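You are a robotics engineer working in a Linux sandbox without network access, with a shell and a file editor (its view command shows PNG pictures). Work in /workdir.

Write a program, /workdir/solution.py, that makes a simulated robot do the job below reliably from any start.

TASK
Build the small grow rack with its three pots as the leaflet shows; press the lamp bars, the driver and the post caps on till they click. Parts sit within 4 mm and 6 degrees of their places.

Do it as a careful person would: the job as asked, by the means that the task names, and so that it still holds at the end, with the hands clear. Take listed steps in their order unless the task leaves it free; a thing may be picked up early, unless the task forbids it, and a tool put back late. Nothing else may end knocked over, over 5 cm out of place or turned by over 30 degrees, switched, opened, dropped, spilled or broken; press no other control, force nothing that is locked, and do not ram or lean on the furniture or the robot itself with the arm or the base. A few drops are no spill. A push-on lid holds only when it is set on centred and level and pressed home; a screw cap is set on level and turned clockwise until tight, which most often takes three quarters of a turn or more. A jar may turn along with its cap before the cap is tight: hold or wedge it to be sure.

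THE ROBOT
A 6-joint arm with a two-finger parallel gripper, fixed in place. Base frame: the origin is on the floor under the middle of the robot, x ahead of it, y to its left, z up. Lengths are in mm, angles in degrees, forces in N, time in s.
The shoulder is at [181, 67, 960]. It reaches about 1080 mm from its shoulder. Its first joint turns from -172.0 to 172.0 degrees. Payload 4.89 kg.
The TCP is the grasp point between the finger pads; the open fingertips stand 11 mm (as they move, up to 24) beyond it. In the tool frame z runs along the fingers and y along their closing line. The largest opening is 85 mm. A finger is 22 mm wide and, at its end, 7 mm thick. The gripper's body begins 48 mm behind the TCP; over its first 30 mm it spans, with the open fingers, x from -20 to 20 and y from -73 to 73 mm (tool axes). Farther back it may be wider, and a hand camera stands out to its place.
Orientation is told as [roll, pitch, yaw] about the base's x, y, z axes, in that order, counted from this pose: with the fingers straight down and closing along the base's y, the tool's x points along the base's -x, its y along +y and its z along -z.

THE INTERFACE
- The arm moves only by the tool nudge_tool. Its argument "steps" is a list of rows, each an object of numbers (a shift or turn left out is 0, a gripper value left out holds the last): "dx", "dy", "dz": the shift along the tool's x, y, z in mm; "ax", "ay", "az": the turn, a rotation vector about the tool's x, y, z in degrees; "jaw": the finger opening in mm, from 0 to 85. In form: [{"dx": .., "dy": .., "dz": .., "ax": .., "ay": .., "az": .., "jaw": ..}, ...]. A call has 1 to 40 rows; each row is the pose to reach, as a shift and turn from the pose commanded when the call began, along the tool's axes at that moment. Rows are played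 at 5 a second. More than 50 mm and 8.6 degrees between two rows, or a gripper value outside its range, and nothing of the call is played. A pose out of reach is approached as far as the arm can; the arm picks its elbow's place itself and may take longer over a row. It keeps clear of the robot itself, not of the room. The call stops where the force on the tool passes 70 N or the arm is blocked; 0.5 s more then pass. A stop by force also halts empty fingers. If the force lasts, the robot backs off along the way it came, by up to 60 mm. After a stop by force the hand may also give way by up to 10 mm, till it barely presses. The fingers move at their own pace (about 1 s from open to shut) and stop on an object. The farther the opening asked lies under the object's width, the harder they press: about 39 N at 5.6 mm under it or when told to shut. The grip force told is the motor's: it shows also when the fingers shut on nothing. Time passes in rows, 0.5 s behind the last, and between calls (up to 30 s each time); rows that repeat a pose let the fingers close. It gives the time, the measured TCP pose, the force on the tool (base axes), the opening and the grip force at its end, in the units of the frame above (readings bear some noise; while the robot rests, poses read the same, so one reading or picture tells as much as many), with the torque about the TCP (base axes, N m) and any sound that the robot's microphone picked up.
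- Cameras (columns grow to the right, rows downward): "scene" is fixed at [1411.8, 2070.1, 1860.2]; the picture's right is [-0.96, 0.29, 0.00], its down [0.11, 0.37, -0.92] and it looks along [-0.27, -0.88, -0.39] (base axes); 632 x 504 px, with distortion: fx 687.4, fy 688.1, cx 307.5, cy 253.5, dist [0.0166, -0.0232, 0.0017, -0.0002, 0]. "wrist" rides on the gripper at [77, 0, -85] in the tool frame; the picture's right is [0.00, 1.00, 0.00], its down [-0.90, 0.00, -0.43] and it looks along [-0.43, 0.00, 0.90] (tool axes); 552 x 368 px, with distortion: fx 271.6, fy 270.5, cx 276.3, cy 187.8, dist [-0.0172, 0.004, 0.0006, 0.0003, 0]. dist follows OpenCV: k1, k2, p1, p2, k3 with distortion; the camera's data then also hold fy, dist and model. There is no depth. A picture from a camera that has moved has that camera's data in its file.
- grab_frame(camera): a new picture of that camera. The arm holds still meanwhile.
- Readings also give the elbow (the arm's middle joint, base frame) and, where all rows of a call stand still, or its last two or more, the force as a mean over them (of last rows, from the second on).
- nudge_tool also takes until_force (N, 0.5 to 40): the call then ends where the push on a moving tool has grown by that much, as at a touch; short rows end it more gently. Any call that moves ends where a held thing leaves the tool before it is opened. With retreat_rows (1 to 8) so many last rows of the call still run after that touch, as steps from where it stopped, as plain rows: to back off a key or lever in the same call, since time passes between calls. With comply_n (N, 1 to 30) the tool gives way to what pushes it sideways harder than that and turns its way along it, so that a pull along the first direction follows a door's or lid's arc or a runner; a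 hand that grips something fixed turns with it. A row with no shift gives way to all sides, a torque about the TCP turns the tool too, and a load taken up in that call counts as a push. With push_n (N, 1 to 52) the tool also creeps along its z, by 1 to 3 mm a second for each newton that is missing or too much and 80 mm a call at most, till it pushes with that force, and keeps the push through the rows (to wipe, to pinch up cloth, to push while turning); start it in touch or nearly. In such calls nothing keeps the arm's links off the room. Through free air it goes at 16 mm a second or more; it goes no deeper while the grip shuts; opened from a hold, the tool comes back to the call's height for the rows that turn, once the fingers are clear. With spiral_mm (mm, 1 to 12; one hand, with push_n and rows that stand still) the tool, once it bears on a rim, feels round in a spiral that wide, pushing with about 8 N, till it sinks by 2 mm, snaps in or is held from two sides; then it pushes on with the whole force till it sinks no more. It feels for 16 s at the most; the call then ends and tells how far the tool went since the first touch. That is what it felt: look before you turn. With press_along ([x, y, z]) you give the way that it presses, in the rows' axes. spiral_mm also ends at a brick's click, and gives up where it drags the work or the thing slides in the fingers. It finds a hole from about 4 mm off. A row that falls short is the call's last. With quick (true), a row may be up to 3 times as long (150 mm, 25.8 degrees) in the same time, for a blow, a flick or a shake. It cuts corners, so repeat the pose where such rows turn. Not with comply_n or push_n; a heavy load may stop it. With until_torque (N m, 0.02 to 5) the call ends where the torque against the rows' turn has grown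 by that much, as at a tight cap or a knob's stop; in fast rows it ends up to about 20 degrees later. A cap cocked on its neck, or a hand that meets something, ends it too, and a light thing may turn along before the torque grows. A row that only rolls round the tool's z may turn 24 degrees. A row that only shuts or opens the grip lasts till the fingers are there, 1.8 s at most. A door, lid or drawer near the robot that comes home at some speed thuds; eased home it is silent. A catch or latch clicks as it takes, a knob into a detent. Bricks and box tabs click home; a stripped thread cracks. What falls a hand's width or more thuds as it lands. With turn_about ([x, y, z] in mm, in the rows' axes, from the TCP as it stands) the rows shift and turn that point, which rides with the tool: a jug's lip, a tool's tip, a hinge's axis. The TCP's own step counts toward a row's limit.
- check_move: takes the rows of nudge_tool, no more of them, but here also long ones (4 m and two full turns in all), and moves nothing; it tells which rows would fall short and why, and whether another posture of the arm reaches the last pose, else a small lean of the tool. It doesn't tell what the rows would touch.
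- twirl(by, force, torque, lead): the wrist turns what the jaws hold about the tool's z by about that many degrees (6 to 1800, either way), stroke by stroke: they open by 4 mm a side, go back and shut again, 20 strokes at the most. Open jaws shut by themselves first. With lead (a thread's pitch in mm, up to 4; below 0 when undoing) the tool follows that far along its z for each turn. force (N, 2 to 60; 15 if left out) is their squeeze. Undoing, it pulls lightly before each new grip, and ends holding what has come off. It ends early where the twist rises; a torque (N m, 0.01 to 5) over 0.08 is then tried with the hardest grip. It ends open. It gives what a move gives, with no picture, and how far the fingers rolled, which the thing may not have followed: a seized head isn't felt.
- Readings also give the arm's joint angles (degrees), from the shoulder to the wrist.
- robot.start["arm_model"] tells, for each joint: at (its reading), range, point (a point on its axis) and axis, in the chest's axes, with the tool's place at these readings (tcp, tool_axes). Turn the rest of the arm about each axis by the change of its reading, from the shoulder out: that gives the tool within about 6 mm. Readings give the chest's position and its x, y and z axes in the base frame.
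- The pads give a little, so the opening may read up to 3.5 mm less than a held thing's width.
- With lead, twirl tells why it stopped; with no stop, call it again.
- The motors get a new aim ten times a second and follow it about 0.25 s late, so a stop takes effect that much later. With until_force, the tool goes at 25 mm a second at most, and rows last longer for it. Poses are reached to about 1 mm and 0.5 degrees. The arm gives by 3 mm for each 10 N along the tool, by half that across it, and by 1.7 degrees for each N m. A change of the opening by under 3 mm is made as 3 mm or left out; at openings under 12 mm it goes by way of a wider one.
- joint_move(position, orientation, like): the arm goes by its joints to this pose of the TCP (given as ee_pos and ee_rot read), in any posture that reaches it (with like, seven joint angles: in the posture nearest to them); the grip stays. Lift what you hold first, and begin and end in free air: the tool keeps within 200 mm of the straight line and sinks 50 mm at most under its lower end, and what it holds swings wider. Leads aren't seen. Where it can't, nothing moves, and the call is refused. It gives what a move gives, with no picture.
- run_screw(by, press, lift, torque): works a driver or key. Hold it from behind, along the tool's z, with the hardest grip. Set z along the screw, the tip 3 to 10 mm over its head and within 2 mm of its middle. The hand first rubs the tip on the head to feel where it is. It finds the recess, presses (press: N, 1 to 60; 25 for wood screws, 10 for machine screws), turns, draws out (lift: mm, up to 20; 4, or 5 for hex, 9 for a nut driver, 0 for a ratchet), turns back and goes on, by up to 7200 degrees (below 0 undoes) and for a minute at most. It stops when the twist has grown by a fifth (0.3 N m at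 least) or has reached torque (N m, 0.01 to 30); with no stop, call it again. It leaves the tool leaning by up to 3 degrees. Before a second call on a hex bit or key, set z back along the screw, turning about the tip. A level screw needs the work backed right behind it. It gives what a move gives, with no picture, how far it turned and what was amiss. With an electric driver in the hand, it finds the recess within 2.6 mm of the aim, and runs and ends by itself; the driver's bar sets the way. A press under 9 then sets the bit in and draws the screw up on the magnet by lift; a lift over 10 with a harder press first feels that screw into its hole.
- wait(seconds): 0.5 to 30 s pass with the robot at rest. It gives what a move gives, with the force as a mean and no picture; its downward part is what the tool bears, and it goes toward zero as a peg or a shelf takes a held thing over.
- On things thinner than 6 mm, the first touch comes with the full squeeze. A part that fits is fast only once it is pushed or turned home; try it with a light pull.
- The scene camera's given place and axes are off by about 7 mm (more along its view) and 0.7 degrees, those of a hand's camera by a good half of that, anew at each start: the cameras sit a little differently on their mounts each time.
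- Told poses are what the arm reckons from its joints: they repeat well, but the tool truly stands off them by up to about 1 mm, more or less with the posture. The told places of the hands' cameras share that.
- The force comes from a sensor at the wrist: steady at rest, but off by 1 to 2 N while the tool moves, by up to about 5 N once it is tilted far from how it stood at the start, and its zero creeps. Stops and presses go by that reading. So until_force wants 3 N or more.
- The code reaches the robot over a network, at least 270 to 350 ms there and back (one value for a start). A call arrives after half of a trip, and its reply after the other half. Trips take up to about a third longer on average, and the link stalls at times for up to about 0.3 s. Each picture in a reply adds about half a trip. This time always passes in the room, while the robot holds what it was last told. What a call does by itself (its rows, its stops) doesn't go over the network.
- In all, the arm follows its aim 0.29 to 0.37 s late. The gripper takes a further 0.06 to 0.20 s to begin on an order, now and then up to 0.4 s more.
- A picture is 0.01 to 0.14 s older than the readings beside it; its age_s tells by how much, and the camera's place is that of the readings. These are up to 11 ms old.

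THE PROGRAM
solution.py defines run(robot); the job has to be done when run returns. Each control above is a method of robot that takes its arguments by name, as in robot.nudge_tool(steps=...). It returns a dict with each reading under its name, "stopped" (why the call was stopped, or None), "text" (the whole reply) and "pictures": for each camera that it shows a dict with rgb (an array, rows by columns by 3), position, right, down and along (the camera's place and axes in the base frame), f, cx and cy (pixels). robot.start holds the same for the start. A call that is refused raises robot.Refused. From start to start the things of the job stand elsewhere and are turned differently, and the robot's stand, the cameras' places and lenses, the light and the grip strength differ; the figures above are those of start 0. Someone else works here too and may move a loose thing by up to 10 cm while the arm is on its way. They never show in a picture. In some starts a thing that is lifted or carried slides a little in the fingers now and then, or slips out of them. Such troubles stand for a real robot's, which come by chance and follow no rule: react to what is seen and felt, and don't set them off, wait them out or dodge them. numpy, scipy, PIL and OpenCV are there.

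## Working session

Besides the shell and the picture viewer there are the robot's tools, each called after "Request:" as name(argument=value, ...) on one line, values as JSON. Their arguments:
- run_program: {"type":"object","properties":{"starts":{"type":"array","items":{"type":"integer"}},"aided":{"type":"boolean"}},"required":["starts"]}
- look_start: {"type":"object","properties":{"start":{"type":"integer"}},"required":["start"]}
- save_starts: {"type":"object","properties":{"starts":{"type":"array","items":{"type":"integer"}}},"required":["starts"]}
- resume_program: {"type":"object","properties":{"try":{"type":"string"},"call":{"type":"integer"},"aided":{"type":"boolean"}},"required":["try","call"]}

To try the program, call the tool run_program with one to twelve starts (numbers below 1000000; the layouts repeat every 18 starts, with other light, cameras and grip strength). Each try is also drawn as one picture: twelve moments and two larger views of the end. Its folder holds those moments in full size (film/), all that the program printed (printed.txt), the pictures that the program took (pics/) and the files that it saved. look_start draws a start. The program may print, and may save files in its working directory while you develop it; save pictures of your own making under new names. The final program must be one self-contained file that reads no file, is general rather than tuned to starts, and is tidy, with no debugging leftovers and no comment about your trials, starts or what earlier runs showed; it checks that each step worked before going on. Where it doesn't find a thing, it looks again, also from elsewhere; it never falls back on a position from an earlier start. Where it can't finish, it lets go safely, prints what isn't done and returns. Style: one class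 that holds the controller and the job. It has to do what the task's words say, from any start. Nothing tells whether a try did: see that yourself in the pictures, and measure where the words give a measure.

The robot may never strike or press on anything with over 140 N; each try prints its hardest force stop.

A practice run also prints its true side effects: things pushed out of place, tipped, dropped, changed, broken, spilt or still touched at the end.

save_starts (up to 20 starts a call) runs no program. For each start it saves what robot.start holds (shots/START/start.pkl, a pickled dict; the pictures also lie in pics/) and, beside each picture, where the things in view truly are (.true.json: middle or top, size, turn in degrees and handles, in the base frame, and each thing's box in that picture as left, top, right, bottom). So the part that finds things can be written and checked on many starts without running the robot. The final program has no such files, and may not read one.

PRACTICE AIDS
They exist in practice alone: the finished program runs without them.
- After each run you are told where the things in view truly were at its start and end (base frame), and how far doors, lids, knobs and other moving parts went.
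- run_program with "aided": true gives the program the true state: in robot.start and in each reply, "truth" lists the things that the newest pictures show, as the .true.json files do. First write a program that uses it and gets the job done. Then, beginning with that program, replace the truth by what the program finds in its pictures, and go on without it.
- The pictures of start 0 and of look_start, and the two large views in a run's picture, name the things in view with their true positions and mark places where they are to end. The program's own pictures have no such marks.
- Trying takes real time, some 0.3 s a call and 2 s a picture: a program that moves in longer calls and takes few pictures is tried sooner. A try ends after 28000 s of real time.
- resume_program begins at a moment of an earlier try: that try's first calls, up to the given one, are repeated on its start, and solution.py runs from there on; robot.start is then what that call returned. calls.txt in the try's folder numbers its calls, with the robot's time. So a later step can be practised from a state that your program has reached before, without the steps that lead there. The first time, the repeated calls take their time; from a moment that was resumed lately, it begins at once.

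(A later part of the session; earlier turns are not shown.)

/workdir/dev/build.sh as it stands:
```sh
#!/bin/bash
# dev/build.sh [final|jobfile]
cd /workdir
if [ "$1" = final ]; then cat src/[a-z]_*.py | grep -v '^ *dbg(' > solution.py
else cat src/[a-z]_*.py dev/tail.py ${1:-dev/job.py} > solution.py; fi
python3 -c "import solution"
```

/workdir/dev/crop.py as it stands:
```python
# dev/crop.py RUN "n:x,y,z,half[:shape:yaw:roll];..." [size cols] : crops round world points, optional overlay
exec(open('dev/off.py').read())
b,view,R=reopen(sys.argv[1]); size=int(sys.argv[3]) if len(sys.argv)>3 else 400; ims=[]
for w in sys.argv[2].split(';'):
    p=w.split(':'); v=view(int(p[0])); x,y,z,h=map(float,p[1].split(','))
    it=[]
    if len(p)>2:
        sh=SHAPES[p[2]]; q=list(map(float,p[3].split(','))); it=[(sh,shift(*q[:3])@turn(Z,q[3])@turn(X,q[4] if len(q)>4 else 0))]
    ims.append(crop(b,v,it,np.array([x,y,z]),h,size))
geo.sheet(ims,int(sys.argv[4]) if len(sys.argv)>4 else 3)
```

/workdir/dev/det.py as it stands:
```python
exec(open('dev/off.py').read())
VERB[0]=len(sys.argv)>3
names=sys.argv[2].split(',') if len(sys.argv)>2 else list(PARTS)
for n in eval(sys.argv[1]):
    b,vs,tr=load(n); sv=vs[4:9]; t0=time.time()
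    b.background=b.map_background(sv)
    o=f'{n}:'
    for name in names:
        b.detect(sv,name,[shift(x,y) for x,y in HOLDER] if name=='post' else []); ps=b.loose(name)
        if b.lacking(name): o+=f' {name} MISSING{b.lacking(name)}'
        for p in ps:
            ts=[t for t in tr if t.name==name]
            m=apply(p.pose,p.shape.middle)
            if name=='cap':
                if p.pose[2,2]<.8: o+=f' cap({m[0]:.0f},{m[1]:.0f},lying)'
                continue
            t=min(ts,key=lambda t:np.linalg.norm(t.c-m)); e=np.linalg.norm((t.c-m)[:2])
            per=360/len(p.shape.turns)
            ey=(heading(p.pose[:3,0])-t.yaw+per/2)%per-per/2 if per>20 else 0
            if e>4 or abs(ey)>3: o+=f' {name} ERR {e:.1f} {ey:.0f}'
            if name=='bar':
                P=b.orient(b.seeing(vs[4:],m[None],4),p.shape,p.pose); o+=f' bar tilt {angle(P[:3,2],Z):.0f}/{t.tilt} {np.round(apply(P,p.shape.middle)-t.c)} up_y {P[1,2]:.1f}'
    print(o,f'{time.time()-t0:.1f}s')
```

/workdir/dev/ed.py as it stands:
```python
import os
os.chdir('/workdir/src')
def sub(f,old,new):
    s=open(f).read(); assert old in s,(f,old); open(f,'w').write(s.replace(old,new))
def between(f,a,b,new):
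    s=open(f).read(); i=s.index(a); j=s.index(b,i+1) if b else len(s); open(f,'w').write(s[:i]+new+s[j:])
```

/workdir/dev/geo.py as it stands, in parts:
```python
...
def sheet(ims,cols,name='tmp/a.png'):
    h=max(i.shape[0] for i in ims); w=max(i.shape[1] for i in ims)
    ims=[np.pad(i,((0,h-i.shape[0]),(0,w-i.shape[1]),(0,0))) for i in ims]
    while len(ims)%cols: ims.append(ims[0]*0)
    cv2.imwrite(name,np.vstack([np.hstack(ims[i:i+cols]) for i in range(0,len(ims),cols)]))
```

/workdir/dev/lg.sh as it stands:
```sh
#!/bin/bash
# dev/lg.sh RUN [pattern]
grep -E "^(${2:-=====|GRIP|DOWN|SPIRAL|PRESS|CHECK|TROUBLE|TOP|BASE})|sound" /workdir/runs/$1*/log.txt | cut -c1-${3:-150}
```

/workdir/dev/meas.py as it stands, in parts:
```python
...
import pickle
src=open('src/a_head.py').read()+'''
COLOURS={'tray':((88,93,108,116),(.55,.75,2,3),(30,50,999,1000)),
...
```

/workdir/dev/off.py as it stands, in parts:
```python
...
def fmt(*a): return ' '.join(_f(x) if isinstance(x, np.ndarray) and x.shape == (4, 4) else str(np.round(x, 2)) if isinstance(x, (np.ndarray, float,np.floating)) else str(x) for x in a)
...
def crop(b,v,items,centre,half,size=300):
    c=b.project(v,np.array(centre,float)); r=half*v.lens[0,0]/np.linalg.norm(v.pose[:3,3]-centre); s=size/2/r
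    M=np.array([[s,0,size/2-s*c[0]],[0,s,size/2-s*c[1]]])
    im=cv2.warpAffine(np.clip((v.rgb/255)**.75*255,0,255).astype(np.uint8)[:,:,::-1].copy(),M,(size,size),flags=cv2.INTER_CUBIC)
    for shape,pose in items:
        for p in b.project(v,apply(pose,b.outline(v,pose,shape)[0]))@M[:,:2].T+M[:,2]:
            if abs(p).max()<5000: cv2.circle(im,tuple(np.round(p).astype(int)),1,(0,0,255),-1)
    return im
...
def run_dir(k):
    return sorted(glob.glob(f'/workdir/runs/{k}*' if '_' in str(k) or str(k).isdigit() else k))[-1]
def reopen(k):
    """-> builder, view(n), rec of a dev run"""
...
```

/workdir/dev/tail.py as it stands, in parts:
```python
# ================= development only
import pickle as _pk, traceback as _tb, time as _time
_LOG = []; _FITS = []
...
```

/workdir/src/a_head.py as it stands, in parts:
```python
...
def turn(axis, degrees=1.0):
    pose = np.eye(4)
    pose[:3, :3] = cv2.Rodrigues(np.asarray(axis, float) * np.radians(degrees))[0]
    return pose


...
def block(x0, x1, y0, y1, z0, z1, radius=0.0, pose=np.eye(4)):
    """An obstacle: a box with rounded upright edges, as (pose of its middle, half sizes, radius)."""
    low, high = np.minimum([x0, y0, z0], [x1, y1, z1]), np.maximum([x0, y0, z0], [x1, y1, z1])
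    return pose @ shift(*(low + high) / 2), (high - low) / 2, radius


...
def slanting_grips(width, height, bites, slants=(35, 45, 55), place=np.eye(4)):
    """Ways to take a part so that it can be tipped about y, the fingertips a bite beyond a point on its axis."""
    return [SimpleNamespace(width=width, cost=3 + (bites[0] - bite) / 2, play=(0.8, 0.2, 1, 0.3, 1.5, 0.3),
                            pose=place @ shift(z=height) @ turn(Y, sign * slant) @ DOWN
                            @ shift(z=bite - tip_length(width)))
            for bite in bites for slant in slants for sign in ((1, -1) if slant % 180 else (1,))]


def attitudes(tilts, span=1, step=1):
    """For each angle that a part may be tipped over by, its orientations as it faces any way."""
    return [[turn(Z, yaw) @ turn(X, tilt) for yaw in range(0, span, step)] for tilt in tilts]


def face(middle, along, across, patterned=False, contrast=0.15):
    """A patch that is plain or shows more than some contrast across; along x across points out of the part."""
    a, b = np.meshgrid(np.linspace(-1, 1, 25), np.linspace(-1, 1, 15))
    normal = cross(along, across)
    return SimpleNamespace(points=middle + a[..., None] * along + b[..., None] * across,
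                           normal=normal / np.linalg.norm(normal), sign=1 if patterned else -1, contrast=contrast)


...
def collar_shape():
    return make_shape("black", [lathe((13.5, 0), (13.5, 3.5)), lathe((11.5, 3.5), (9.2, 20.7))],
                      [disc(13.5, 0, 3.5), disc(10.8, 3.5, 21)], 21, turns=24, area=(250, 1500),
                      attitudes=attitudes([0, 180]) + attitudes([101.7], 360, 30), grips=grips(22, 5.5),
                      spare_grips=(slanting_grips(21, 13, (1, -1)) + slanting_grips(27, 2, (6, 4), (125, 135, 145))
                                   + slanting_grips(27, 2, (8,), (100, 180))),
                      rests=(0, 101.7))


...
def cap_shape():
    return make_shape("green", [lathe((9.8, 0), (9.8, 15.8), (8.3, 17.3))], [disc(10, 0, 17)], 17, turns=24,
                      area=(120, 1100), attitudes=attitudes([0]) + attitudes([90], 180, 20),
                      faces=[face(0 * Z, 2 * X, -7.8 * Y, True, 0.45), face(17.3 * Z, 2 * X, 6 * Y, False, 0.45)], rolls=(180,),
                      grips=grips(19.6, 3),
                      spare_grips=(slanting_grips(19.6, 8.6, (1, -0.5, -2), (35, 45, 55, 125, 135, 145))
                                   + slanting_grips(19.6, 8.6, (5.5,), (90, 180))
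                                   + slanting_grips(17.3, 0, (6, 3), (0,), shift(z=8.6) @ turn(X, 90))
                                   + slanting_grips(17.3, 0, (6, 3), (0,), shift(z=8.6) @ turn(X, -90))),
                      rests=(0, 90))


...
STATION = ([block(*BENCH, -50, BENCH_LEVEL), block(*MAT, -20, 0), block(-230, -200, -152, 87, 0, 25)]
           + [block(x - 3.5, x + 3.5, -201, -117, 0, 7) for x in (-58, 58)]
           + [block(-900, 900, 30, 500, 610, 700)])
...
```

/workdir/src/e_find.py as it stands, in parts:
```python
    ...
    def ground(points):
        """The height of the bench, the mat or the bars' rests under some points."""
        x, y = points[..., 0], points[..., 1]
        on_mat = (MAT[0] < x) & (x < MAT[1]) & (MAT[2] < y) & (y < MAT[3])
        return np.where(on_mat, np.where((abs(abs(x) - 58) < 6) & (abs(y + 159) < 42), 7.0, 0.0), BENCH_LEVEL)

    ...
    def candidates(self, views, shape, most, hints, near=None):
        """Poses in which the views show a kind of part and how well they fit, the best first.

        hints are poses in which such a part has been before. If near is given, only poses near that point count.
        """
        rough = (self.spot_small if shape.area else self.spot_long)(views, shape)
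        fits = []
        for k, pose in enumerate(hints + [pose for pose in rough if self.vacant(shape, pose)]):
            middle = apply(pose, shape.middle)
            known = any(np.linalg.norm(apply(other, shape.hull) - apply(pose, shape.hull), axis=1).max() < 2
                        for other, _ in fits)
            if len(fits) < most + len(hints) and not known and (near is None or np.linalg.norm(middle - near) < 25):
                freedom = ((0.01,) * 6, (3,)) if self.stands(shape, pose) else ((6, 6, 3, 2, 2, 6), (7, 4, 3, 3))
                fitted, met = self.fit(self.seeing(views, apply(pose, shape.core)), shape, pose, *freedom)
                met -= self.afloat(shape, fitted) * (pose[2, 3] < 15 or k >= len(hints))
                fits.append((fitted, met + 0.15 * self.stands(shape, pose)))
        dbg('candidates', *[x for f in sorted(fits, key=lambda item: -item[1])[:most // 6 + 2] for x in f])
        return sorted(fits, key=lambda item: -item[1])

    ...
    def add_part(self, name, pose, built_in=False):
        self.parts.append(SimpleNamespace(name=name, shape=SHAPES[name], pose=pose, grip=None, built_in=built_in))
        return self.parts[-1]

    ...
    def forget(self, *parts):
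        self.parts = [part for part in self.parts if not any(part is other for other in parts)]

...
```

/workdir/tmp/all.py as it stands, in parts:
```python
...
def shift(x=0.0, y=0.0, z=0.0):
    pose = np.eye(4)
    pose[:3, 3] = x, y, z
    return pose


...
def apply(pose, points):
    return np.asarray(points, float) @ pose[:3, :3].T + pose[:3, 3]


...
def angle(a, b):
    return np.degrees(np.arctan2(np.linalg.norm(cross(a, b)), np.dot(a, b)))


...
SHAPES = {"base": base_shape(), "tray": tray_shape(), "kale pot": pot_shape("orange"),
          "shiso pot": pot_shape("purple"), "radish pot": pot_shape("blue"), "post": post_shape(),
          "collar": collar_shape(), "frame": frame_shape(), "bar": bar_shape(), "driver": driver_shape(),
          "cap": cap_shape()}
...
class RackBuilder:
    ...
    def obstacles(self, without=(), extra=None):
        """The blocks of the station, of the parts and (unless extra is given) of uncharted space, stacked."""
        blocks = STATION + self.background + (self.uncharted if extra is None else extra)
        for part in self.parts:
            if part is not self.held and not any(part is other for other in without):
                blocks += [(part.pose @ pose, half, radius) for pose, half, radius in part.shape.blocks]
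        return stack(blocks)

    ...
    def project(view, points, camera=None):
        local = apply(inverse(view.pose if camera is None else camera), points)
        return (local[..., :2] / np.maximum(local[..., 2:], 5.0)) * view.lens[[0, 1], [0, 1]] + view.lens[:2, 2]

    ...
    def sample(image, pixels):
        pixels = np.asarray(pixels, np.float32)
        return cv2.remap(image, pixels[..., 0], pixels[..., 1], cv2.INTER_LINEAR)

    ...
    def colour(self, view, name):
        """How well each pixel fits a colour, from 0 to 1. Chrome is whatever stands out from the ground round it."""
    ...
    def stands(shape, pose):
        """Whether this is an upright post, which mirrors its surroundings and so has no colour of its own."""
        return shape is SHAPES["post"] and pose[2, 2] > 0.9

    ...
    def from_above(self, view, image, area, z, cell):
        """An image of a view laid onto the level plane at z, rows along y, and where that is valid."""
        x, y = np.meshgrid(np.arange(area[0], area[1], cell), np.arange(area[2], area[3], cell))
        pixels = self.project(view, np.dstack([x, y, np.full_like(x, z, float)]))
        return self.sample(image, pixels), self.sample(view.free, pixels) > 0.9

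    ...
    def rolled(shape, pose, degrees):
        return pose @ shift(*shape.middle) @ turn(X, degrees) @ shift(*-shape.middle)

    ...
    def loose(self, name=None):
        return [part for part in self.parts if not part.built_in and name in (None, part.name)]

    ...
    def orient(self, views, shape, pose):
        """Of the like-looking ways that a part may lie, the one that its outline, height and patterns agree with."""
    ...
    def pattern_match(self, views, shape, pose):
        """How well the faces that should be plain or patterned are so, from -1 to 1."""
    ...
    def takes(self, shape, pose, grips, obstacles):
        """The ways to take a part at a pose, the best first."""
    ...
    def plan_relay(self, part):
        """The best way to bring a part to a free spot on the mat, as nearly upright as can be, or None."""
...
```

View /workdir/tmp/a.png

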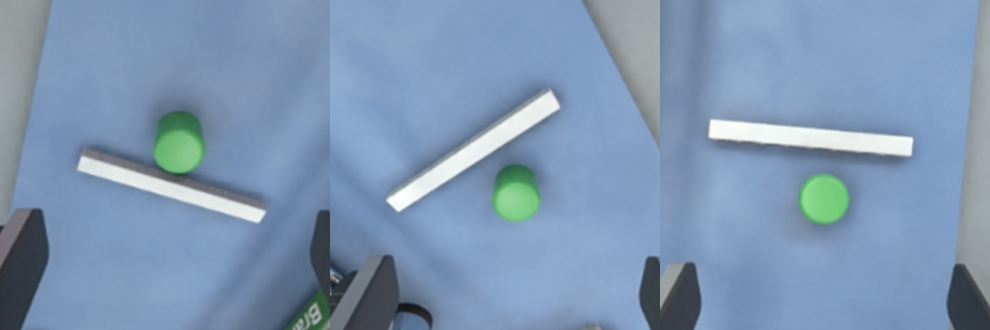

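```bash
cd /workdir; export OMP_NUM_THREADS=1; cat > tmp/v.py <<'E'
exec(open('dev/off.py').read())
for run in ('027_start2','027_start14','027_start10','025_start0','025_start7'):
    b,view,R=reopen(run)
    ns=sorted(R['views'])[-45:]; res=[]
    for n in ns:
        v=view(n)
        if v.pose[2,3]>330: continue
        area=(-130,130,-230,-90)
        im,ok=b.from_above(v,b.colour(v,'white'),area,7,0.5)
        m=((im>0.5)&ok).astype(np.uint8)
        for c in cv2.findContours(m,cv2.RETR_EXTERNAL,cv2.CHAIN_APPROX_NONE)[0]:
            x,y,w,h=cv2.boundingRect(c)
            if 10<w<24 and 150<h<190: res.append((x/2-130,(x+w)/2-130,y/2-230,(y+h)/2-230))
    res=np.array(res)
    for s in (-1,1):
        r=res[res[:,0]*s>0] if len(res) else []
        if len(r): print(run,len(r),np.median(r,0))
E
python3 tmp/v.py; dev/lg.sh 027_start14 "INSPECT cap|PLAN|PUT|TROUBLE|DOWN cap|GRIP cap|STAGE" 160 | grep -A22 -m1 "INSPECT cap .22"
```

```text
027_start2 20 [ -73.25  -65.   -200.   -115.  ]
027_start2 1 [  66.    74.5 -195.5 -115. ]
027_start14 8 [ -74.25  -65.   -200.   -115.25]
027_start14 4 [  64.75   74.75 -199.75 -114.25]
027_start10 18 [ -73.5   -66.   -199.25 -115.  ]
027_start10 10 [  66.     73.5  -199.25 -115.  ]
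025_start0 13 [ -73.5  -65.5 -200.  -115. ]
025_start0 11 [  66.5   74.5 -199.  -114.5]
025_start7 11 [ -74.  -66. -199. -115.]
025_start7 14 [  66.     73.75 -199.75 -115.  ]
INSPECT cap [223.1 -224.4 2.1|90.1 0.0 -1.1]
TROUBLE the cap can't be taken
INSPECT cap [223.0 -224.5 2.3|90.5 2.0 -1.1]
TROUBLE the cap can't be taken
INSPECT cap [223.0 -224.4 2.1|90.5 0.2 -0.8]
TROUBLE the cap can't be taken
INSPECT cap [223.1 -224.4 2.4|90.7 0.5 -1.3]
TROUBLE the cap can't be taken
INSPECT cap [223.2 -224.4 2.2|90.4 1.1 -1.5]
TROUBLE the cap can't be taken
INSPECT cap [223.1 -224.4 2.1|89.6 -1.0 -1.2]
TROUBLE the cap can't be taken
INSPECT cap [223.0 -224.3 2.1|90.1 0.3 -0.8]
TROUBLE the cap can't be taken
```

```bash
cd /workdir; export OMP_NUM_THREADS=1; python3 - <<'E'
exec(open('dev/ed.py').read())
sub('a_head.py',"[block(x - 3.5, x + 3.5, -201, -117, 0, 7) for x in (-58, 58)]","[block(x - 4, x + 4, -200, -114.5, 0, 7) for x in (-70, 70)]")
sub('e_find.py',"(abs(abs(x) - 58) < 6) & (abs(y + 159) < 42)","(abs(abs(x) - 70) < 6) & (abs(y + 157) < 42)")
E
dev/build.sh; dev/lg.sh 027_start14 "INSPECT cap|PLAN|PUT|TROUBLE|DOWN cap|GRIP cap|STAGE" 140 | grep -B22 -m1 "won't go"; grep -n "def reopen" -A16 dev/off.py
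```

```text
STAGE 24 2.49 True
PLAN 1.54 [-0.0 0.0 26.9|180.0 0.0 180.0] [-5.7 -168.8 7.1|-0.0 -0.0 179.9] [0.1 -36.5 163.9|-0.0 0.0 0.0] 36 36
STAGE 14 5.28 False
STAGE 24 3.68 True
PLAN 4.09 [-0.0 -2.6 28.1|-180.0 8.0 -90.0] [209.9 70.6 -0.2|-0.0 0.0 90.1] [0.1 -0.5 163.9|-0.0 0.0 0.0] 76 76
STAGE 14 3.35 False
STAGE 24 2.05 True
INSPECT cap [-50.3 153.5 -6.8|-0.5 0.8 -0.8]
PLAN 1.41 [-0.0 0.0 27.0|180.0 0.0 180.0] [-50.3 153.5 -6.8|0.2 0.9 44.2] [135.0 61.6 169.4|0.0 0.0 90.0] 35.6 35.6
GRIP cap [-0.22  0.12 -0.4 ] [-0.01 -0.03  0.  ] [ 0.95 -0.03  0.07 -0.12]
GRIP cap [-0.23  0.1  -0.38] [-0.01 -0.04  0.  ] [0.91 0.6  0.16 0.22]
DOWN cap [0.1 0.2 13.2|0.1 -0.0 0.1]
GRIP cap [-0.14  0.04 -0.26] [-0.   -0.02  0.  ] [0.91 0.55 0.23 0.14 0.73 0.82]
DOWN cap [0.7 -0.5 13.1|0.1 -0.0 0.1]
GRIP cap [-0.2   0.11 -0.35] [-0.01 -0.03  0.  ] [0.94 0.5  0.27 0.11 0.73 0.83]
DOWN cap [2.6 -0.2 13.2|0.1 -0.0 0.1]
GRIP cap [-0.18  0.09 -0.33] [-0.01 -0.02  0.  ] [0.87 0.43 0.23 0.13 0.76 0.8 ]
DOWN cap [-2.2 0.2 13.3|-0.1 0.4 -0.4]
GRIP cap [-0.2   0.1  -0.35] [-0.01 -0.03  0.  ] [0.94 0.49 0.2  0.07 0.69 0.82]
DOWN cap [-0.5 -2.1 13.4|0.1 -0.0 0.1]
GRIP cap [-0.21  0.1  -0.37] [-0.   -0.03  0.  ] [0.93 0.44 0.2  0.22 0.75 0.81]
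DOWN cap [0.3 1.9 13.3|-0.3 -0.3 0.1]
TROUBLE the cap won't go into its place
55:def reopen(k):
56-    """-> builder, view(n), rec of a dev run"""
57-    d=run_dir(k); R=pickle.load(open(d+'/rec.pkl','rb')); st=pickle.load(open('/workdir/shots/0/start.pkl','rb'))
58-    b=RackBuilder(SimpleNamespace(start=st)); b.mount=R['mount']; b.links=R['links']; b.world=R['world']; b.finger_margin=7
59-    b.background=R['background']; b.uncharted=[]; cache={}
60-    def view(n,state=False):
61-        op,W,b.mount_error,b.gain,parts,held=R['views'][n]; b.world=W
62-        b.parts=[SimpleNamespace(name=a,shape=SHAPES[a],pose=p,built_in=c,grip=None) for a,p,c in parts]
63-        if n not in cache:
64-            f=sorted(glob.glob(d+'/pics/*_wrist.json'),key=lambda f:int(f.split('/')[-1].split('_')[0]))[1+sorted(R['views']).index(n)]
65-            p=json.load(open(f)); p['rgb']=cv2.imread(f[:-4]+'png')[:,:,::-1].copy()
66-            cache[n]=b.make_view(p,op); cache[n].n=n; cache[n].held=held
67-        return cache[n]
68-    return b,view,R
```

```bash
cd /workdir; export OMP_NUM_THREADS=1; cat > tmp/v.py <<'E'
exec(open('dev/off.py').read())
import re
sh=SHAPES['cap']; ims=[]
for run in ('027_start14','025_start14','027_start10','025_start0','025_start7'):
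    b,view,R=reopen(run); pics=[]; k=0
    for l in open(run_dir(run)+'/log.txt'):
        m=re.match(r'  #(\d+) pic',l)
        if m: pics.append(int(m[1]))
        if l.startswith('INSPECT cap'):
            q=[float(x) for x in re.findall(r'-?[\d.]+',l)]; pose=shift(*q[:3]); pose[:3,:3]=Rotation.from_euler('xyz',q[3:],degrees=True).as_matrix()
            out=[]; k+=1
            if k>5: break
            for n in pics[-(7 if abs(q[3])>60 else 3):]:
                v=view(n)
                for e,(z,nz) in enumerate(((0,-1),(17.3,1))):
                    c=apply(pose,z*Z); facing=np.cos(np.radians(angle(pose[:3,2]*nz,v.pose[:3,3]-c)))
                    if facing>0.35:
                        a,r=np.meshgrid(np.linspace(0,6.28,24),np.linspace(0,7.8,8)); pts=apply(pose,np.dstack([r*np.cos(a),r*np.sin(a),0*a+z]))
                        vals=b.sample(v.hsv[...,2],b.project(v,pts)); out.append(f'{"BT"[e]}{1-np.percentile(vals,10)/np.percentile(vals,90):.2f}')
                        if run=='027_start14' and k==1: ims.append(crop(b,v,[],c,20,160))
            print(run,np.round(q[:4]),*out)
geo.sheet(ims,6)
E
python3 tmp/v.py
```

```text
027_start14 [-50. 154.  -7.  -0.] T0.50 T0.53 T0.46
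027_start14 [ 127. -219.    0.    0.] T0.13 T0.13 T0.06
027_start14 [ 223. -224.    2.   90.] B0.80 T0.20
027_start14 [ 223. -224.    2.   90.] B0.81 T0.22
027_start14 [ 223. -224.    2.   90.] B0.81 T0.22
025_start14 [-50. 154.   9. 179.] B0.65 B0.66 B0.40 B0.64 B0.65 B0.66 B0.76
025_start14 [ 127. -219.   -0.    0.] T0.13 T0.12 T0.06
025_start14 [ 223. -224.    2.   91.] B0.84 T0.22
025_start14 [ 223. -224.    2.   91.] B0.82 T0.18
025_start14 [ 223. -225.    2.   91.] B0.81 T0.19
027_start10 [ 155. -125.   -0.   -0.] T0.08 T0.08 T0.08
027_start10 [ 155. -185.   -0.    0.] T0.13 T0.10 T0.07
027_start10 [-175.  -72.   -0.   -0.] T0.08 T0.07 T0.06
027_start10 [-143. -237.    3.   87.] B0.27 T0.26 B0.22 T0.23
027_start10 [-131. -183.   10.   91.] B0.62 T0.14
025_start0 [-126.  128.   -8.   -0.] T0.08 T0.05 T0.13
025_start0 [ 155. -125.   -0.    0.] T0.07 T0.09 T0.06
025_start0 [ 155. -185.    0.    0.] T0.07 T0.10 T0.05
025_start0 [-137. -106.    0.   -0.] T0.16 T0.13 T0.10
025_start0 [-160. -160.    0.    0.] T0.08 T0.08 T0.08
025_start7 [ 155. -185.   -0.   -0.] T0.11 T0.10 T0.05
025_start7 [  23. -231.    2.   90.] B0.66 T0.19
025_start7 [  20. -190.    0.    0.] T0.10 T0.08 T0.07
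025_start7 [-155. -124.   -0.   -0.] T0.07 T0.07 T0.05
025_start7 [ 308. -216.    0.    0.] T0.07 T0.10 T0.04
```

View /workdir/tmp/a.png

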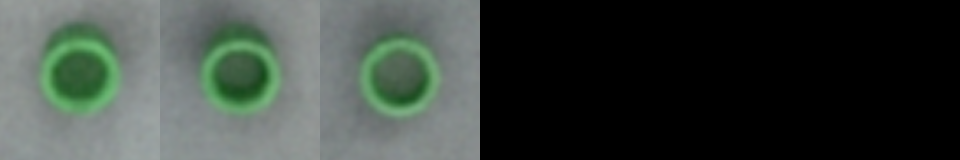

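```bash
cd /workdir; export OMP_NUM_THREADS=1; python3 - <<'E'
exec(open('dev/ed.py').read())
sub('a_head.py',"faces=[face(0 * Z, 2 * X, -7.8 * Y, True, 0.45), face(17.3 * Z, 2 * X, 6 * Y, False, 0.45)]","faces=[face(0 * Z, 2 * X, -8 * Y, True, 0.35), face(17.3 * Z, 2 * X, 8 * Y, False, 0.35)]")
E
dev/build.sh; cat > tmp/v.py <<'E'
exec(open('dev/off.py').read())
import re
sh=SHAPES['cap']
for run in ('027_start14','025_start14','027_start10','025_start7'):
    b,view,R=reopen(run); pics=[]; k=0
    for l in open(run_dir(run)+'/log.txt'):
        m=re.match(r'  #(\d+) pic',l)
        if m: pics.append(int(m[1]))
        if l.startswith('INSPECT cap'):
            q=[float(x) for x in re.findall(r'-?[\d.]+',l)]; pose=shift(*q[:3]); pose[:3,:3]=Rotation.from_euler('xyz',q[3:],degrees=True).as_matrix()
            k+=1
            if k>3 and run[-2:]=='14': break
            vs=[view(n) for n in pics[-(7 if abs(q[3])>60 else 3):]]
            print(np.round(q[:4]),round(b.pattern_match(vs,sh,pose),2),round(b.pattern_match(vs,sh,b.rolled(sh,pose,180)),2),end='; ')
b,view,R=reopen('027_start14'); view(max(R['views'])); print()
for p in b.loose(): print(p.name,fmt(p.pose))
part=min(b.loose('cap'),key=lambda p:np.linalg.norm(p.pose[:2,3]-(223,-224))); part.pose=shift(223.1,-224.4,2.1)@turn(Z,-1)@turn(X,90.1)
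t=b.takes(sh,part.pose,sh.grips+sh.spare_grips,b.obstacles([part])); print([(round(x.cost,1),round(x.grip.slant),x.grip.width) for x in t])
p=b.plan_relay(part); print(p and fmt(p.total,p.end))
E
python3 tmp/v.py | sed 's/np.float64//g'; grep -A3 -m1 "^parts" runs/027_start15/log.txt | head -1 | grep -o "collar [^]]*]" ; grep -B2 "TROUBLE the collar" runs/027_start15/log.txt | grep cand | cut -c1-250;  grep -B12 -m1 "TROUBLE the collar" runs/027_start15/log.txt | grep -o "#[0-9]* pic"
```

```text
[-50. 154.  -7.  -0.] -0.83 0.82; [ 127. -219.    0.    0.] 0.72 -0.71; [ 223. -224.    2.   90.] 0.26 -0.24; [-50. 154.   9. 179.] 0.92 -0.92; [ 127. -219.   -0.    0.] 0.73 -0.72; [ 223. -224.    2.   91.] 0.2 -0.2; [ 155. -125.   -0.   -0.] 0.58 -0.63; [ 155. -185.   -0.    0.] 0.75 -0.78; [-175.  -72.   -0.   -0.] 0.63 -0.69; [-143. -237.    3.   87.] 0.06 0.02; [-131. -183.   10.   91.] 0.32 -0.32; [-161. -190.   -0.    0.] 0.74 -0.79; [ 155. -185.   -0.   -0.] 0.77 -0.79; [  23. -231.    2.   90.] 0.33 -0.32; [  20. -190.    0.    0.] 0.73 -0.78; [-155. -124.   -0.   -0.] 0.63 -0.67; [ 308. -216.    0.    0.] 0.8 -0.81; 
cap [-154.7 -124.9 -0.3|0.1 0.6 0.6]
cap [223.0 -224.3 2.1|90.1 0.3 -0.8]
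[]
None
collar [319.8 -138.3 0.0|0.1 -0.0 0.0]
collar [180.7 -153.4 0.0|0.1 -0.5 -0.2]
collar [265.1 -132.1 -0.7|-0.0 0.0 -0.1]
collar [-723.2 111.6 13.4|-179.8 -0.1 0.1]
candidates [-723.2 111.6 13.4|-179.8 -0.1 0.1] 0.0
candidates [173.7 -228.1 1.6|1.6 -0.4 0.9] 0.29 [166.5 -236.5 17.6|103.5 0.1 145.5] 0.2 [173.9 -230.8 12.3|179.9 0.2 -0.4] 0.12
candidates [173.9 -227.7 0.5|0.3 -0.0 0.6] 0.37 [162.7 -226.1 16.2|104.3 0.2 52.4] 0.25 [166.4 -236.6 17.5|103.3 0.1 146.2] 0.21
#293 pic
#295 pic
#297 pic
```

```bash
cd /workdir; export OMP_NUM_THREADS=1; N=$(grep -B12 -m2 "TROUBLE the collar" runs/027_start15/log.txt | grep -o "#[0-9]* pic" | tr -d '#pic ' | tail -3); echo $N; A=$(for n in $N; do echo "$n:172,-230,8,28"; done | paste -sd';'); python3 dev/crop.py 027_start15 "$A" 220 3; cp tmp/a.png tmp/b.png;  N=$(grep -B32 "INSPECT cap \[-14[23]" runs/027_start10/log.txt | grep -o "#[0-9]* pic" | tr -d '#pic ' | tail -7); A=$(for n in $N; do echo "$n:-138,-230,8,25"; done | paste -sd';'); python3 dev/crop.py 027_start10 "$A" 165 4; python3 -c "
import cv2,numpy as np
a=cv2.imread('tmp/a.png');b=cv2.imread('tmp/b.png');cv2.imwrite('tmp/a.png',np.vstack([b,a]))"
```

```text
329 331 333
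```

View /workdir/tmp/a.png

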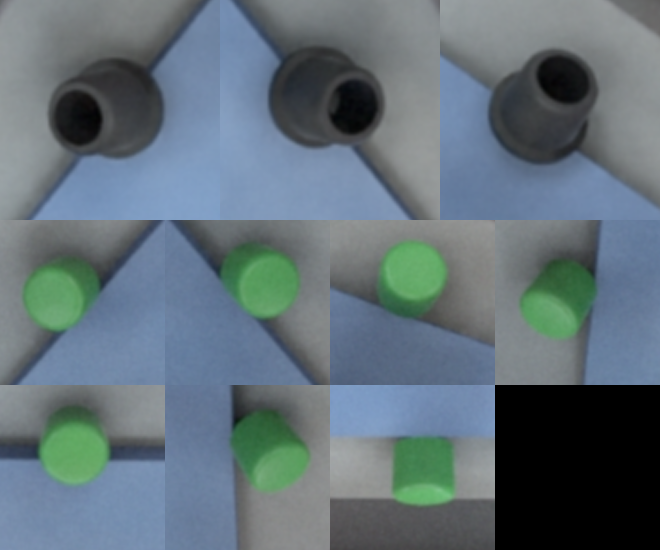

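```bash
cd /workdir; export OMP_NUM_THREADS=1; python3 - <<'E'
exec(open('dev/ed.py').read())
sub('a_head.py',"attitudes=attitudes([0, 180]) + attitudes([101.7], 360, 30)","attitudes=attitudes([0, 180]) + attitudes([30, 101.7], 360, 30)")
sub('a_head.py',"attitudes=attitudes([0]) + attitudes([90], 180, 20)","attitudes=attitudes([0]) + attitudes([30], 360, 30) + attitudes([90], 180, 20)")
sub('a_head.py',"""                                   + slanting_grips(19.6, 8.6, (5.5,), (90, 180))
""","""                                   + slanting_grips(19.6, 12, (-1,), (45, 55))
                                   + slanting_grips(19.6, 8.6, (5.5,), (180,))
                                   + [grip for z in (8.6, 4.6, 12.6) for grip in slanting_grips(19.6, z, (5.5,), (90,))]
""")
sub('e_find.py',"""                freedom = ((0.01,) * 6, (3,)) if self.stands(shape, pose) else ((6, 6, 3, 2, 2, 6), (7, 4, 3, 3))
""","""                tilt = 2 if shape.size > 40 else 8
                freedom = ((0.01,) * 6, (3,)) if self.stands(shape, pose) else ((6, 6, 3, tilt, tilt, 6), (7, 4, 3, 3))
""")
E
dev/build.sh; cat > tmp/v.py <<'E'
exec(open('dev/off.py').read())
for run,name,ns,at in (('027_start15','collar',(329,331,333),(173,-228,8)),('027_start10','cap',eval(sys.argv[1])[:3],(-138,-230,8))):
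    b,view,R=reopen(run); vs=[view(n) for n in ns]; sh=SHAPES[name]; b.forget(*[p for p in b.loose(name) if np.linalg.norm(p.pose[:3,3]-at)<40])
    c=b.candidates(vs,sh,8,[],np.array(at)); print(fmt(*[x for f in c[:4] for x in f])); p=b.orient(vs,sh,c[0][0]); print(fmt(p),angle(p[:3,2],Z))
    part=b.add_part(name,p); t=b.takes(sh,p,sh.grips,b.obstacles([part])); print([round(float(x.cost),1) for x in t])
b,view,R=reopen('027_start14'); view(max(R['views'])); sh=SHAPES['cap']
part=min(b.loose('cap'),key=lambda p:np.linalg.norm(p.pose[:2,3]-(223,-224))); part.pose=shift(223.1,-224.4,2.1)@turn(Z,-1)@turn(X,90.1)
t=b.takes(sh,part.pose,sh.grips+sh.spare_grips,b.obstacles([part])); print([(round(float(x.cost),1),round(x.grip.slant),x.grip.width) for x in t])
p=b.plan_relay(part); print(p and fmt(p.total,p.end))
E
python3 tmp/v.py "[$(grep -B32 "INSPECT cap \[-14[23]" runs/027_start10/log.txt | grep -o "#[0-9]* pic" | tr -d '#pic ' | tail -7 | paste -sd,)]"; time python3 dev/det.py "range(18)" | cut -c1-220
```

```text
[173.8 -226.3 -0.5|32.5 0.0 0.2] 0.75 [174.1 -227.3 0.3|14.1 -5.9 -0.9] 0.45 [166.5 -236.3 18.3|111.8 1.6 145.6] 0.21 [174.0 -230.7 12.3|-179.6 1.9 -0.9] 0.11
[173.8 -226.3 -0.5|32.6 0.0 0.2] 32.55345785437573
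[2.2, 2.2, 3.1, 3.1]
[-135.2 -232.6 -3.7|25.6 0.0 1.1] 0.92 [-135.2 -232.9 -4.0|23.6 0.5 0.8] 0.92 [-135.2 -232.9 -4.0|23.9 0.3 1.4] 0.91 [-135.3 -232.9 -4.0|23.6 0.7 1.0] 0.9
[-135.2 -232.7 -3.8|25.3 0.0 1.4] 25.28615517265489
[1.9, 1.9, 2.0, 2.7, 2.8, 2.8, 2.9]
[(4.4, 90, 19.6), (5.3, 90, 19.6)]
5.16 [225.9 -182.6 10.0|180.0 -89.9 -61.0]
0: bar tilt 0/0 [0. 0. 0.] up_y -0.0 bar tilt 12/13 [-1. -0. -0.] up_y -0.2 cap(-126,128,lying) 10.6s
1: bar tilt 0/0 [-0.  1. -1.] up_y 0.0 bar tilt 0/0 [-1.  0. -0.] up_y 0.0 10.1s
2: bar tilt 0/0 [-1. -0.  0.] up_y -0.0 bar tilt 90/90 [-1. -1. -0.] up_y -1.0 10.3s
3: bar tilt 0/0 [ 0. -1. -0.] up_y -0.0 bar tilt 0/0 [ 1. -1. -0.] up_y 0.0 9.6s
4: bar tilt 0/0 [-1. -1.  0.] up_y -0.0 bar tilt 0/0 [-1. -1.  0.] up_y -0.0 9.4s
5: bar tilt 0/0 [ 1. -0. -0.] up_y -0.0 bar tilt 91/90 [ 1. -1. -0.] up_y 1.0 9.4s
6: bar tilt 0/0 [-0.  1.  1.] up_y -0.0 bar tilt 90/90 [-1.  0.  1.] up_y -1.0 driver ERR 13.6 72 9.7s
7: bar tilt 0/0 [-0.  0.  0.] up_y -0.0 bar tilt 0/0 [-0.  0.  0.] up_y -0.0 cap(24,-239,lying) 9.8s
8: bar tilt 0/0 [ 0. -0.  1.] up_y 0.0 bar tilt 0/0 [ 0. -0.  1.] up_y -0.0 cap MISSING1 9.0s
9: bar tilt 0/0 [0. 1. 0.] up_y -0.0 bar tilt 0/0 [1. 1. 0.] up_y -0.0 9.2s
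10: bar tilt 2/2 [-0. -0.  1.] up_y -0.0 bar tilt 0/0 [-0. -0.  0.] up_y -0.0 8.6s
11: bar tilt 0/0 [-0.  0.  0.] up_y -0.0 bar tilt 0/0 [-0. -0. -0.] up_y 0.0 9.0s
12: bar tilt 0/0 [ 0.  0. -0.] up_y -0.0 bar tilt 0/0 [ 0. -0.  0.] up_y -0.0 9.1s
13: bar tilt 0/0 [-0. -1. -0.] up_y -0.0 bar tilt 0/0 [ 1. -1.  0.] up_y -0.0 9.4s
14: bar tilt 0/0 [-1. -1. -0.] up_y -0.0 bar tilt 0/0 [-1. -1. -0.] up_y -0.0 cap(223,-233,lying) 9.9s
15: bar tilt 0/0 [0. 0. 0.] up_y 0.0 bar tilt 0/0 [-0.  0.  1.] up_y 0.0 cap(-124,-243,lying) 9.3s
16: bar tilt 0/0 [0. 0. 0.] up_y -0.0 bar tilt 0/0 [ 0. -0.  0.] up_y 0.0 9.0s
17: bar tilt 0/0 [-0. -1.  0.] up_y -0.0 bar tilt 0/0 [-0. -1.  0.] up_y 0.0 10.2s
real	3m2.047s
user	3m2.591s
sys	0m1.190s
```

Request:
run_program(starts=[6,8,14,15])

```text
start 6: the program ran to its end; ended at 1364 s after 569 calls; force stops 0; side effects: none; picture: runs/028_start6/film.png
truly, at the start (base frame, mm): drip tray middle [263.0, -628.0, 758.0], turned -47.0 degrees; kale pot middle [376.0, -600.0, 780.0], turned -151.0 degrees; shiso pot middle [248.0, -397.0, 780.0], turned -65.0 degrees; radish pot middle [327.0, -472.0, 780.0], turned -41.0 degrees; chrome post middle [640.0, -95.0, 835.0], turned -135.0 degrees; tapered collar middle [311.0, -325.0, 758.0], turned -27.0 degrees; chrome post middle [686.0, -141.0, 835.0], turned -135.0 degrees; tapered collar middle [187.0, -433.0, 758.0], turned -152.0 degrees; chrome post middle [732.0, -187.0, 835.0], turned -135.0 degrees; tapered collar middle [357.0, -531.0, 758.0], turned 29.0 degrees; chrome post middle [778.0, -233.0, 835.0], turned -135.0 degrees; tapered collar middle [286.0, -518.0, 758.0], turned -135.0 degrees; lamp frame middle [816.0, 23.0, 760.0], turned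 -74.0 degrees; lamp bar middle [488.0, -247.0, 763.0], turned -135.0 degrees; lamp bar middle [454.0, -116.0, 750.0], turned -136.0 degrees; clip-on driver middle [481.0, -537.0, 762.0], turned -45.0 degrees
truly, at the end (base frame, mm): drip tray middle [581.0, -340.0, 782.0], turned 45.0 degrees; kale pot middle [633.0, -288.0, 808.0], turned -135.0 degrees; shiso pot middle [581.0, -340.0, 808.0], turned 45.0 degrees; radish pot middle [529.0, -391.0, 808.0], turned 45.0 degrees; chrome post middle [632.0, -200.0, 841.0], turned -135.0 degrees; tapered collar middle [440.0, -392.0, 901.0], turned -29.0 degrees; chrome post middle [440.0, -391.0, 841.0], turned -135.0 degrees; tapered collar middle [631.0, -201.0, 901.0], turned -155.0 degrees; chrome post middle [719.0, -288.0, 841.0], turned -135.0 degrees; chrome post middle [528.0, -479.0, 841.0], turned -135.0 degrees; lamp frame middle [580.0, -340.0, 906.0], turned 45.0 degrees; lamp bar middle [605.0, -365.0, 920.0], turned -135.0 degrees; lamp bar middle [554.0, -314.0, 920.0], turned 45.0 degrees; clip-on driver middle [580.0, -340.0, 926.0], turned -135.0 degrees; post cap middle [440.0, -391.0, 926.0], turned -25.0 degrees; post cap middle [719.0, -288.0, 926.0], turned -165.0 degrees
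solution.py:1613: UserWarning: Gimbal lock detected. Setting third angle to zero since it is not possible to uniquely determine all angles.
  def dbg(*a): _LOG.append(' '.join(_f(x) if isinstance(x, np.ndarray) and x.shape == (4, 4) else str(np.round(x, 2)) if isinstance(x, (np.ndarray, float, np.floating)) else str(x) for x in a))
Trying again: the collar isn't where it was seen.
The rack is built.

start 8: the program ran to its end; ended at 1345 s after 543 calls; force stops 0; side effects: none; picture: runs/028_start8/film.png
truly, at the start (base frame, mm): drip tray middle [363.0, -626.0, 756.0], turned -44.0 degrees; kale pot middle [534.0, -559.0, 780.0], turned 118.0 degrees; shiso pot middle [333.0, -363.0, 780.0], turned -82.0 degrees; radish pot middle [424.0, -436.0, 780.0], turned 33.0 degrees; chrome post middle [746.0, -60.0, 835.0], turned -135.0 degrees; tapered collar middle [412.0, -324.0, 758.0], turned -135.0 degrees; chrome post middle [792.0, -106.0, 835.0], turned -135.0 degrees; tapered collar middle [454.0, -366.0, 758.0], turned -135.0 degrees; chrome post middle [838.0, -152.0, 835.0], turned -135.0 degrees; tapered collar middle [496.0, -409.0, 758.0], turned -135.0 degrees; chrome post middle [884.0, -198.0, 835.0], turned -135.0 degrees; tapered collar middle [539.0, -451.0, 758.0], turned -135.0 degrees; lamp frame middle [889.0, -33.0, 760.0], turned 141.0 degrees; lamp bar middle [594.0, -212.0, 763.0], turned -135.0 degrees; lamp bar middle [555.0, -173.0, 763.0], turned -135.0 degrees; clip-on driver middle [591.0, -485.0, 762.0], turned -155.0 degrees
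truly, at the end (base frame, mm): drip tray middle [686.0, -305.0, 782.0], turned 46.0 degrees; kale pot middle [736.0, -252.0, 808.0], turned 136.0 degrees; shiso pot middle [684.0, -306.0, 808.0], turned -135.0 degrees; radish pot middle [634.0, -357.0, 808.0], turned -44.0 degrees; chrome post middle [738.0, -165.0, 841.0], turned -135.0 degrees; tapered collar middle [738.0, -165.0, 901.0], turned -135.0 degrees; chrome post middle [547.0, -356.0, 841.0], turned -135.0 degrees; chrome post middle [825.0, -253.0, 841.0], turned -136.0 degrees; tapered collar middle [546.0, -356.0, 901.0], turned -119.0 degrees; chrome post middle [634.0, -443.0, 841.0], turned -135.0 degrees; lamp frame middle [686.0, -304.0, 906.0], turned -135.0 degrees; lamp bar middle [711.0, -329.0, 920.0], turned 45.0 degrees; lamp bar middle [660.0, -278.0, 920.0], turned -135.0 degrees; clip-on driver middle [686.0, -304.0, 926.0], turned -135.0 degrees; post cap middle [737.0, -165.0, 926.0], turned -164.0 degrees; post cap middle [547.0, -356.0, 926.0], turned -136.0 degrees
Trying again: the tray has been moved.
Trying again: no place to look from.
The rack is built.

start 14: the program ran to its end; ended at 1574 s after 629 calls; force stops 0; side effects: none; picture: runs/028_start14/film.png
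truly, at the start (base frame, mm): drip tray middle [372.0, -638.0, 757.0], turned -114.0 degrees; kale pot middle [516.0, -537.0, 780.0], turned -138.0 degrees; shiso pot middle [378.0, -436.0, 780.0], turned 112.0 degrees; radish pot middle [472.0, -474.0, 780.0], turned -26.0 degrees; chrome post middle [746.0, -60.0, 835.0], turned -135.0 degrees; tapered collar middle [299.0, -384.0, 758.0], turned -15.0 degrees; chrome post middle [792.0, -106.0, 835.0], turned -135.0 degrees; tapered collar middle [454.0, -366.0, 758.0], turned -135.0 degrees; chrome post middle [838.0, -152.0, 835.0], turned -135.0 degrees; tapered collar middle [495.0, -396.0, 758.0], turned 58.0 degrees; chrome post middle [884.0, -198.0, 835.0], turned -135.0 degrees; tapered collar middle [539.0, -451.0, 758.0], turned -135.0 degrees; lamp frame middle [928.0, 62.0, 760.0], turned 51.0 degrees; lamp bar middle [594.0, -212.0, 763.0], turned -135.0 degrees; lamp bar middle [572.0, -182.0, 763.0], turned -135.0 degrees; clip-on driver middle [587.0, -502.0, 762.0], turned -45.0 degrees
truly, at the end (base frame, mm): drip tray middle [686.0, -303.0, 782.0], turned 45.0 degrees; kale pot middle [738.0, -251.0, 808.0], turned -135.0 degrees; shiso pot middle [686.0, -303.0, 808.0], turned 46.0 degrees; radish pot middle [634.0, -355.0, 808.0], turned -134.0 degrees; chrome post middle [738.0, -165.0, 841.0], turned -135.0 degrees; tapered collar middle [738.0, -165.0, 902.0], turned -14.0 degrees; chrome post middle [547.0, -356.0, 841.0], turned -135.0 degrees; chrome post middle [825.0, -252.0, 841.0], turned -136.0 degrees; tapered collar middle [547.0, -356.0, 901.0], turned 28.0 degrees; chrome post middle [634.0, -443.0, 841.0], turned -135.0 degrees; lamp frame middle [686.0, -304.0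, 906.0], turned -135.0 degrees; lamp bar middle [712.0, -329.0, 920.0], turned 45.0 degrees; lamp bar middle [661.0, -279.0, 920.0], turned 45.0 degrees; clip-on driver middle [686.0, -304.0, 926.0], turned -135.0 degrees; post cap middle [547.0, -356.0, 926.0], turned 112.0 degrees; post cap middle [825.0, -252.0, 926.0], turned -120.0 degrees
solution.py:1613: UserWarning: Gimbal lock detected. Setting third angle to zero since it is not possible to uniquely determine all angles.
  def dbg(*a): _LOG.append(' '.join(_f(x) if isinstance(x, np.ndarray) and x.shape == (4, 4) else str(np.round(x, 2)) if isinstance(x, (np.ndarray, float, np.floating)) else str(x) for x in a))
Trying again: the fingers met something on their way to the bar.
The rack is built.

start 15: the program ran to its end; ended at 1258 s after 520 calls; force stops 0; side effects: none; picture: runs/028_start15/film.png
truly, at the start (base frame, mm): drip tray middle [331.0, -659.0, 757.0], turned -98.0 degrees; kale pot middle [481.0, -573.0, 780.0], turned -138.0 degrees; shiso pot middle [313.0, -383.0, 780.0], turned 61.0 degrees; radish pot middle [417.0, -509.0, 780.0], turned -132.0 degrees; chrome post middle [711.0, -95.0, 835.0], turned -135.0 degrees; tapered collar middle [363.0, -299.0, 756.0], turned -34.0 degrees; chrome post middle [757.0, -141.0, 835.0], turned -135.0 degrees; tapered collar middle [414.0, -359.0, 758.0], turned 79.0 degrees; chrome post middle [803.0, -187.0, 835.0], turned -135.0 degrees; tapered collar middle [370.0, -433.0, 758.0], turned -9.0 degrees; chrome post middle [849.0, -233.0, 835.0], turned -135.0 degrees; tapered collar middle [327.0, -468.0, 758.0], turned 178.0 degrees; lamp frame middle [882.0, -22.0, 760.0], turned 162.0 degrees; lamp bar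 middle [546.0, -252.0, 763.0], turned 51.0 degrees; lamp bar middle [520.0, -209.0, 763.0], turned -135.0 degrees; clip-on driver middle [483.0, -459.0, 762.0], turned -76.0 degrees
truly, at the end (base frame, mm): drip tray middle [650.0, -339.0, 782.0], turned 45.0 degrees; kale pot middle [702.0, -286.0, 808.0], turned -135.0 degrees; shiso pot middle [651.0, -338.0, 808.0], turned -45.0 degrees; radish pot middle [599.0, -391.0, 808.0], turned 135.0 degrees; chrome post middle [702.0, -200.0, 841.0], turned -135.0 degrees; chrome post middle [511.0, -391.0, 841.0], turned -135.0 degrees; chrome post middle [790.0, -288.0, 841.0], turned -135.0 degrees; tapered collar middle [511.0, -391.0, 901.0], turned -7.0 degrees; chrome post middle [599.0, -479.0, 841.0], turned -135.0 degrees; tapered collar middle [702.0, -200.0, 901.0], turned 180.0 degrees; lamp frame middle [651.0, -339.0, 906.0], turned -135.0 degrees; lamp bar middle [676.0, -365.0, 920.0], turned 45.0 degrees; lamp bar middle [625.0, -314.0, 920.0], turned 45.0 degrees; clip-on driver middle [651.0, -339.0, 926.0], turned -135.0 degrees; post cap middle [511.0, -391.0, 926.0], turned 116.0 degrees; post cap middle [702.0, -200.0, 926.0], turned 125.0 degrees
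The rack is built.
```

```bash
cd /workdir; sed -i 's/^import pickle as _pk/import warnings; warnings.simplefilter("ignore", UserWarning)\nimport pickle as _pk/' dev/tail.py; echo S8; dev/lg.sh 028_start8 "=====|INSPECT|HOVER|TROUBLE|PLAN" 170 | grep -B4 -A3 TROUBLE | grep -v PLAN| head -24; echo S14;  grep -B7 "TROUBLE" runs/028_start14/log.txt | cut -c1-170;  dev/lg.sh 028_start14 "=====|INSPECT|HOVER|TROUBLE|PLAN" 170 | grep -A4 TROUBLE; echo S6; dev/lg.sh 028_start6 "INSPECT (driver|bar)|PUT" 170
```

```text
S8
===== tray [0.0 0.0 24.0|0.0 0.0 0.0]
INSPECT tray [455.5 -3.3 -4.4|4.1 -0.4 91.3]
HOVER tray [455.5 -3.3 -4.4|4.1 -0.4 91.3] [455.5 -3.3 -4.4|4.1 -0.4 91.3] 0.0
TROUBLE the tray has been moved
TROUBLE no place to look from
===== tray [0.0 0.0 24.0|0.0 0.0 0.0]
INSPECT tray [526.6 -63.2 -9.6|-3.7 -0.1 65.5]
S14
INSPECT bar [-1.5 -130.3 7.2|0.0 0.0 0.2]
PLAN 2.63 [-0.0 0.0 26.9|180.0 0.0 180.0] [-1.5 -130.3 7.2|0.0 0.0 0.2] [-0.7 36.4 163.9|0.0 -0.0 180.0] 30 36
  #370 t917.3 n2  [-27.5 -148.4 112.3|-0.3 25.4 -145.3] w 30.5 g 0.0 F [1.6 2.  0.4]
  #371 t925.6 n36  [-1.6 -129.8 57.3|0.1 -0.2 -0.0] w 30.5 g 0.0 F [0.4 0.4 1. ]
  #372 pic
HOVER bar [-1.5 -130.3 7.2|0.0 0.0 0.2] [-1.4 -129.9 7.4|0.0 0.0 0.1] 0.96
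  #373 t928.3 n6 {'until_force': 6} [-1.6 -130.1 40.7|0.0 -0.2 -0.0] w 30.5 g 0.0 F [0.8 0.4 1.5] stopped in row 6: FORCE; 
TROUBLE the fingers met something on their way to the bar
TROUBLE the fingers met something on their way to the bar
===== bar [-0.7 36.4 163.9|-0.0 0.0 -0.0]
INSPECT bar [-1.6 -130.3 7.3|0.0 0.0 0.2]
PLAN 3.03 [-0.0 0.0 31.4|180.0 0.0 180.0] [-1.6 -130.3 7.3|0.0 0.0 0.2] [-0.7 36.4 163.9|0.0 -0.0 180.0] 30 36
HOVER bar [-1.6 -130.3 7.3|0.0 0.0 0.2] [-1.4 -129.7 7.4|0.0 0.0 0.1] 0.96
S6
PUT cap [200.0 -10.0 0.0|0.0 0.0 90.0] [199.9 -10.1 0.1|-0.1 0.2 90.3]
INSPECT bar [-0.3 -129.8 7.2|0.0 0.0 -0.0]
INSPECT bar [-69.6 -238.8 1.2|89.6 0.0 -0.5]
PUT bar [-285.1 -100.0 9.4|40.0 0.0 90.0] [-284.7 -100.4 9.4|40.0 -0.1 90.1]
INSPECT bar [-289.3 -100.3 -0.0|0.0 -0.0 91.4]
INSPECT driver [210.4 69.8 0.1|0.0 -0.0 89.9]
```

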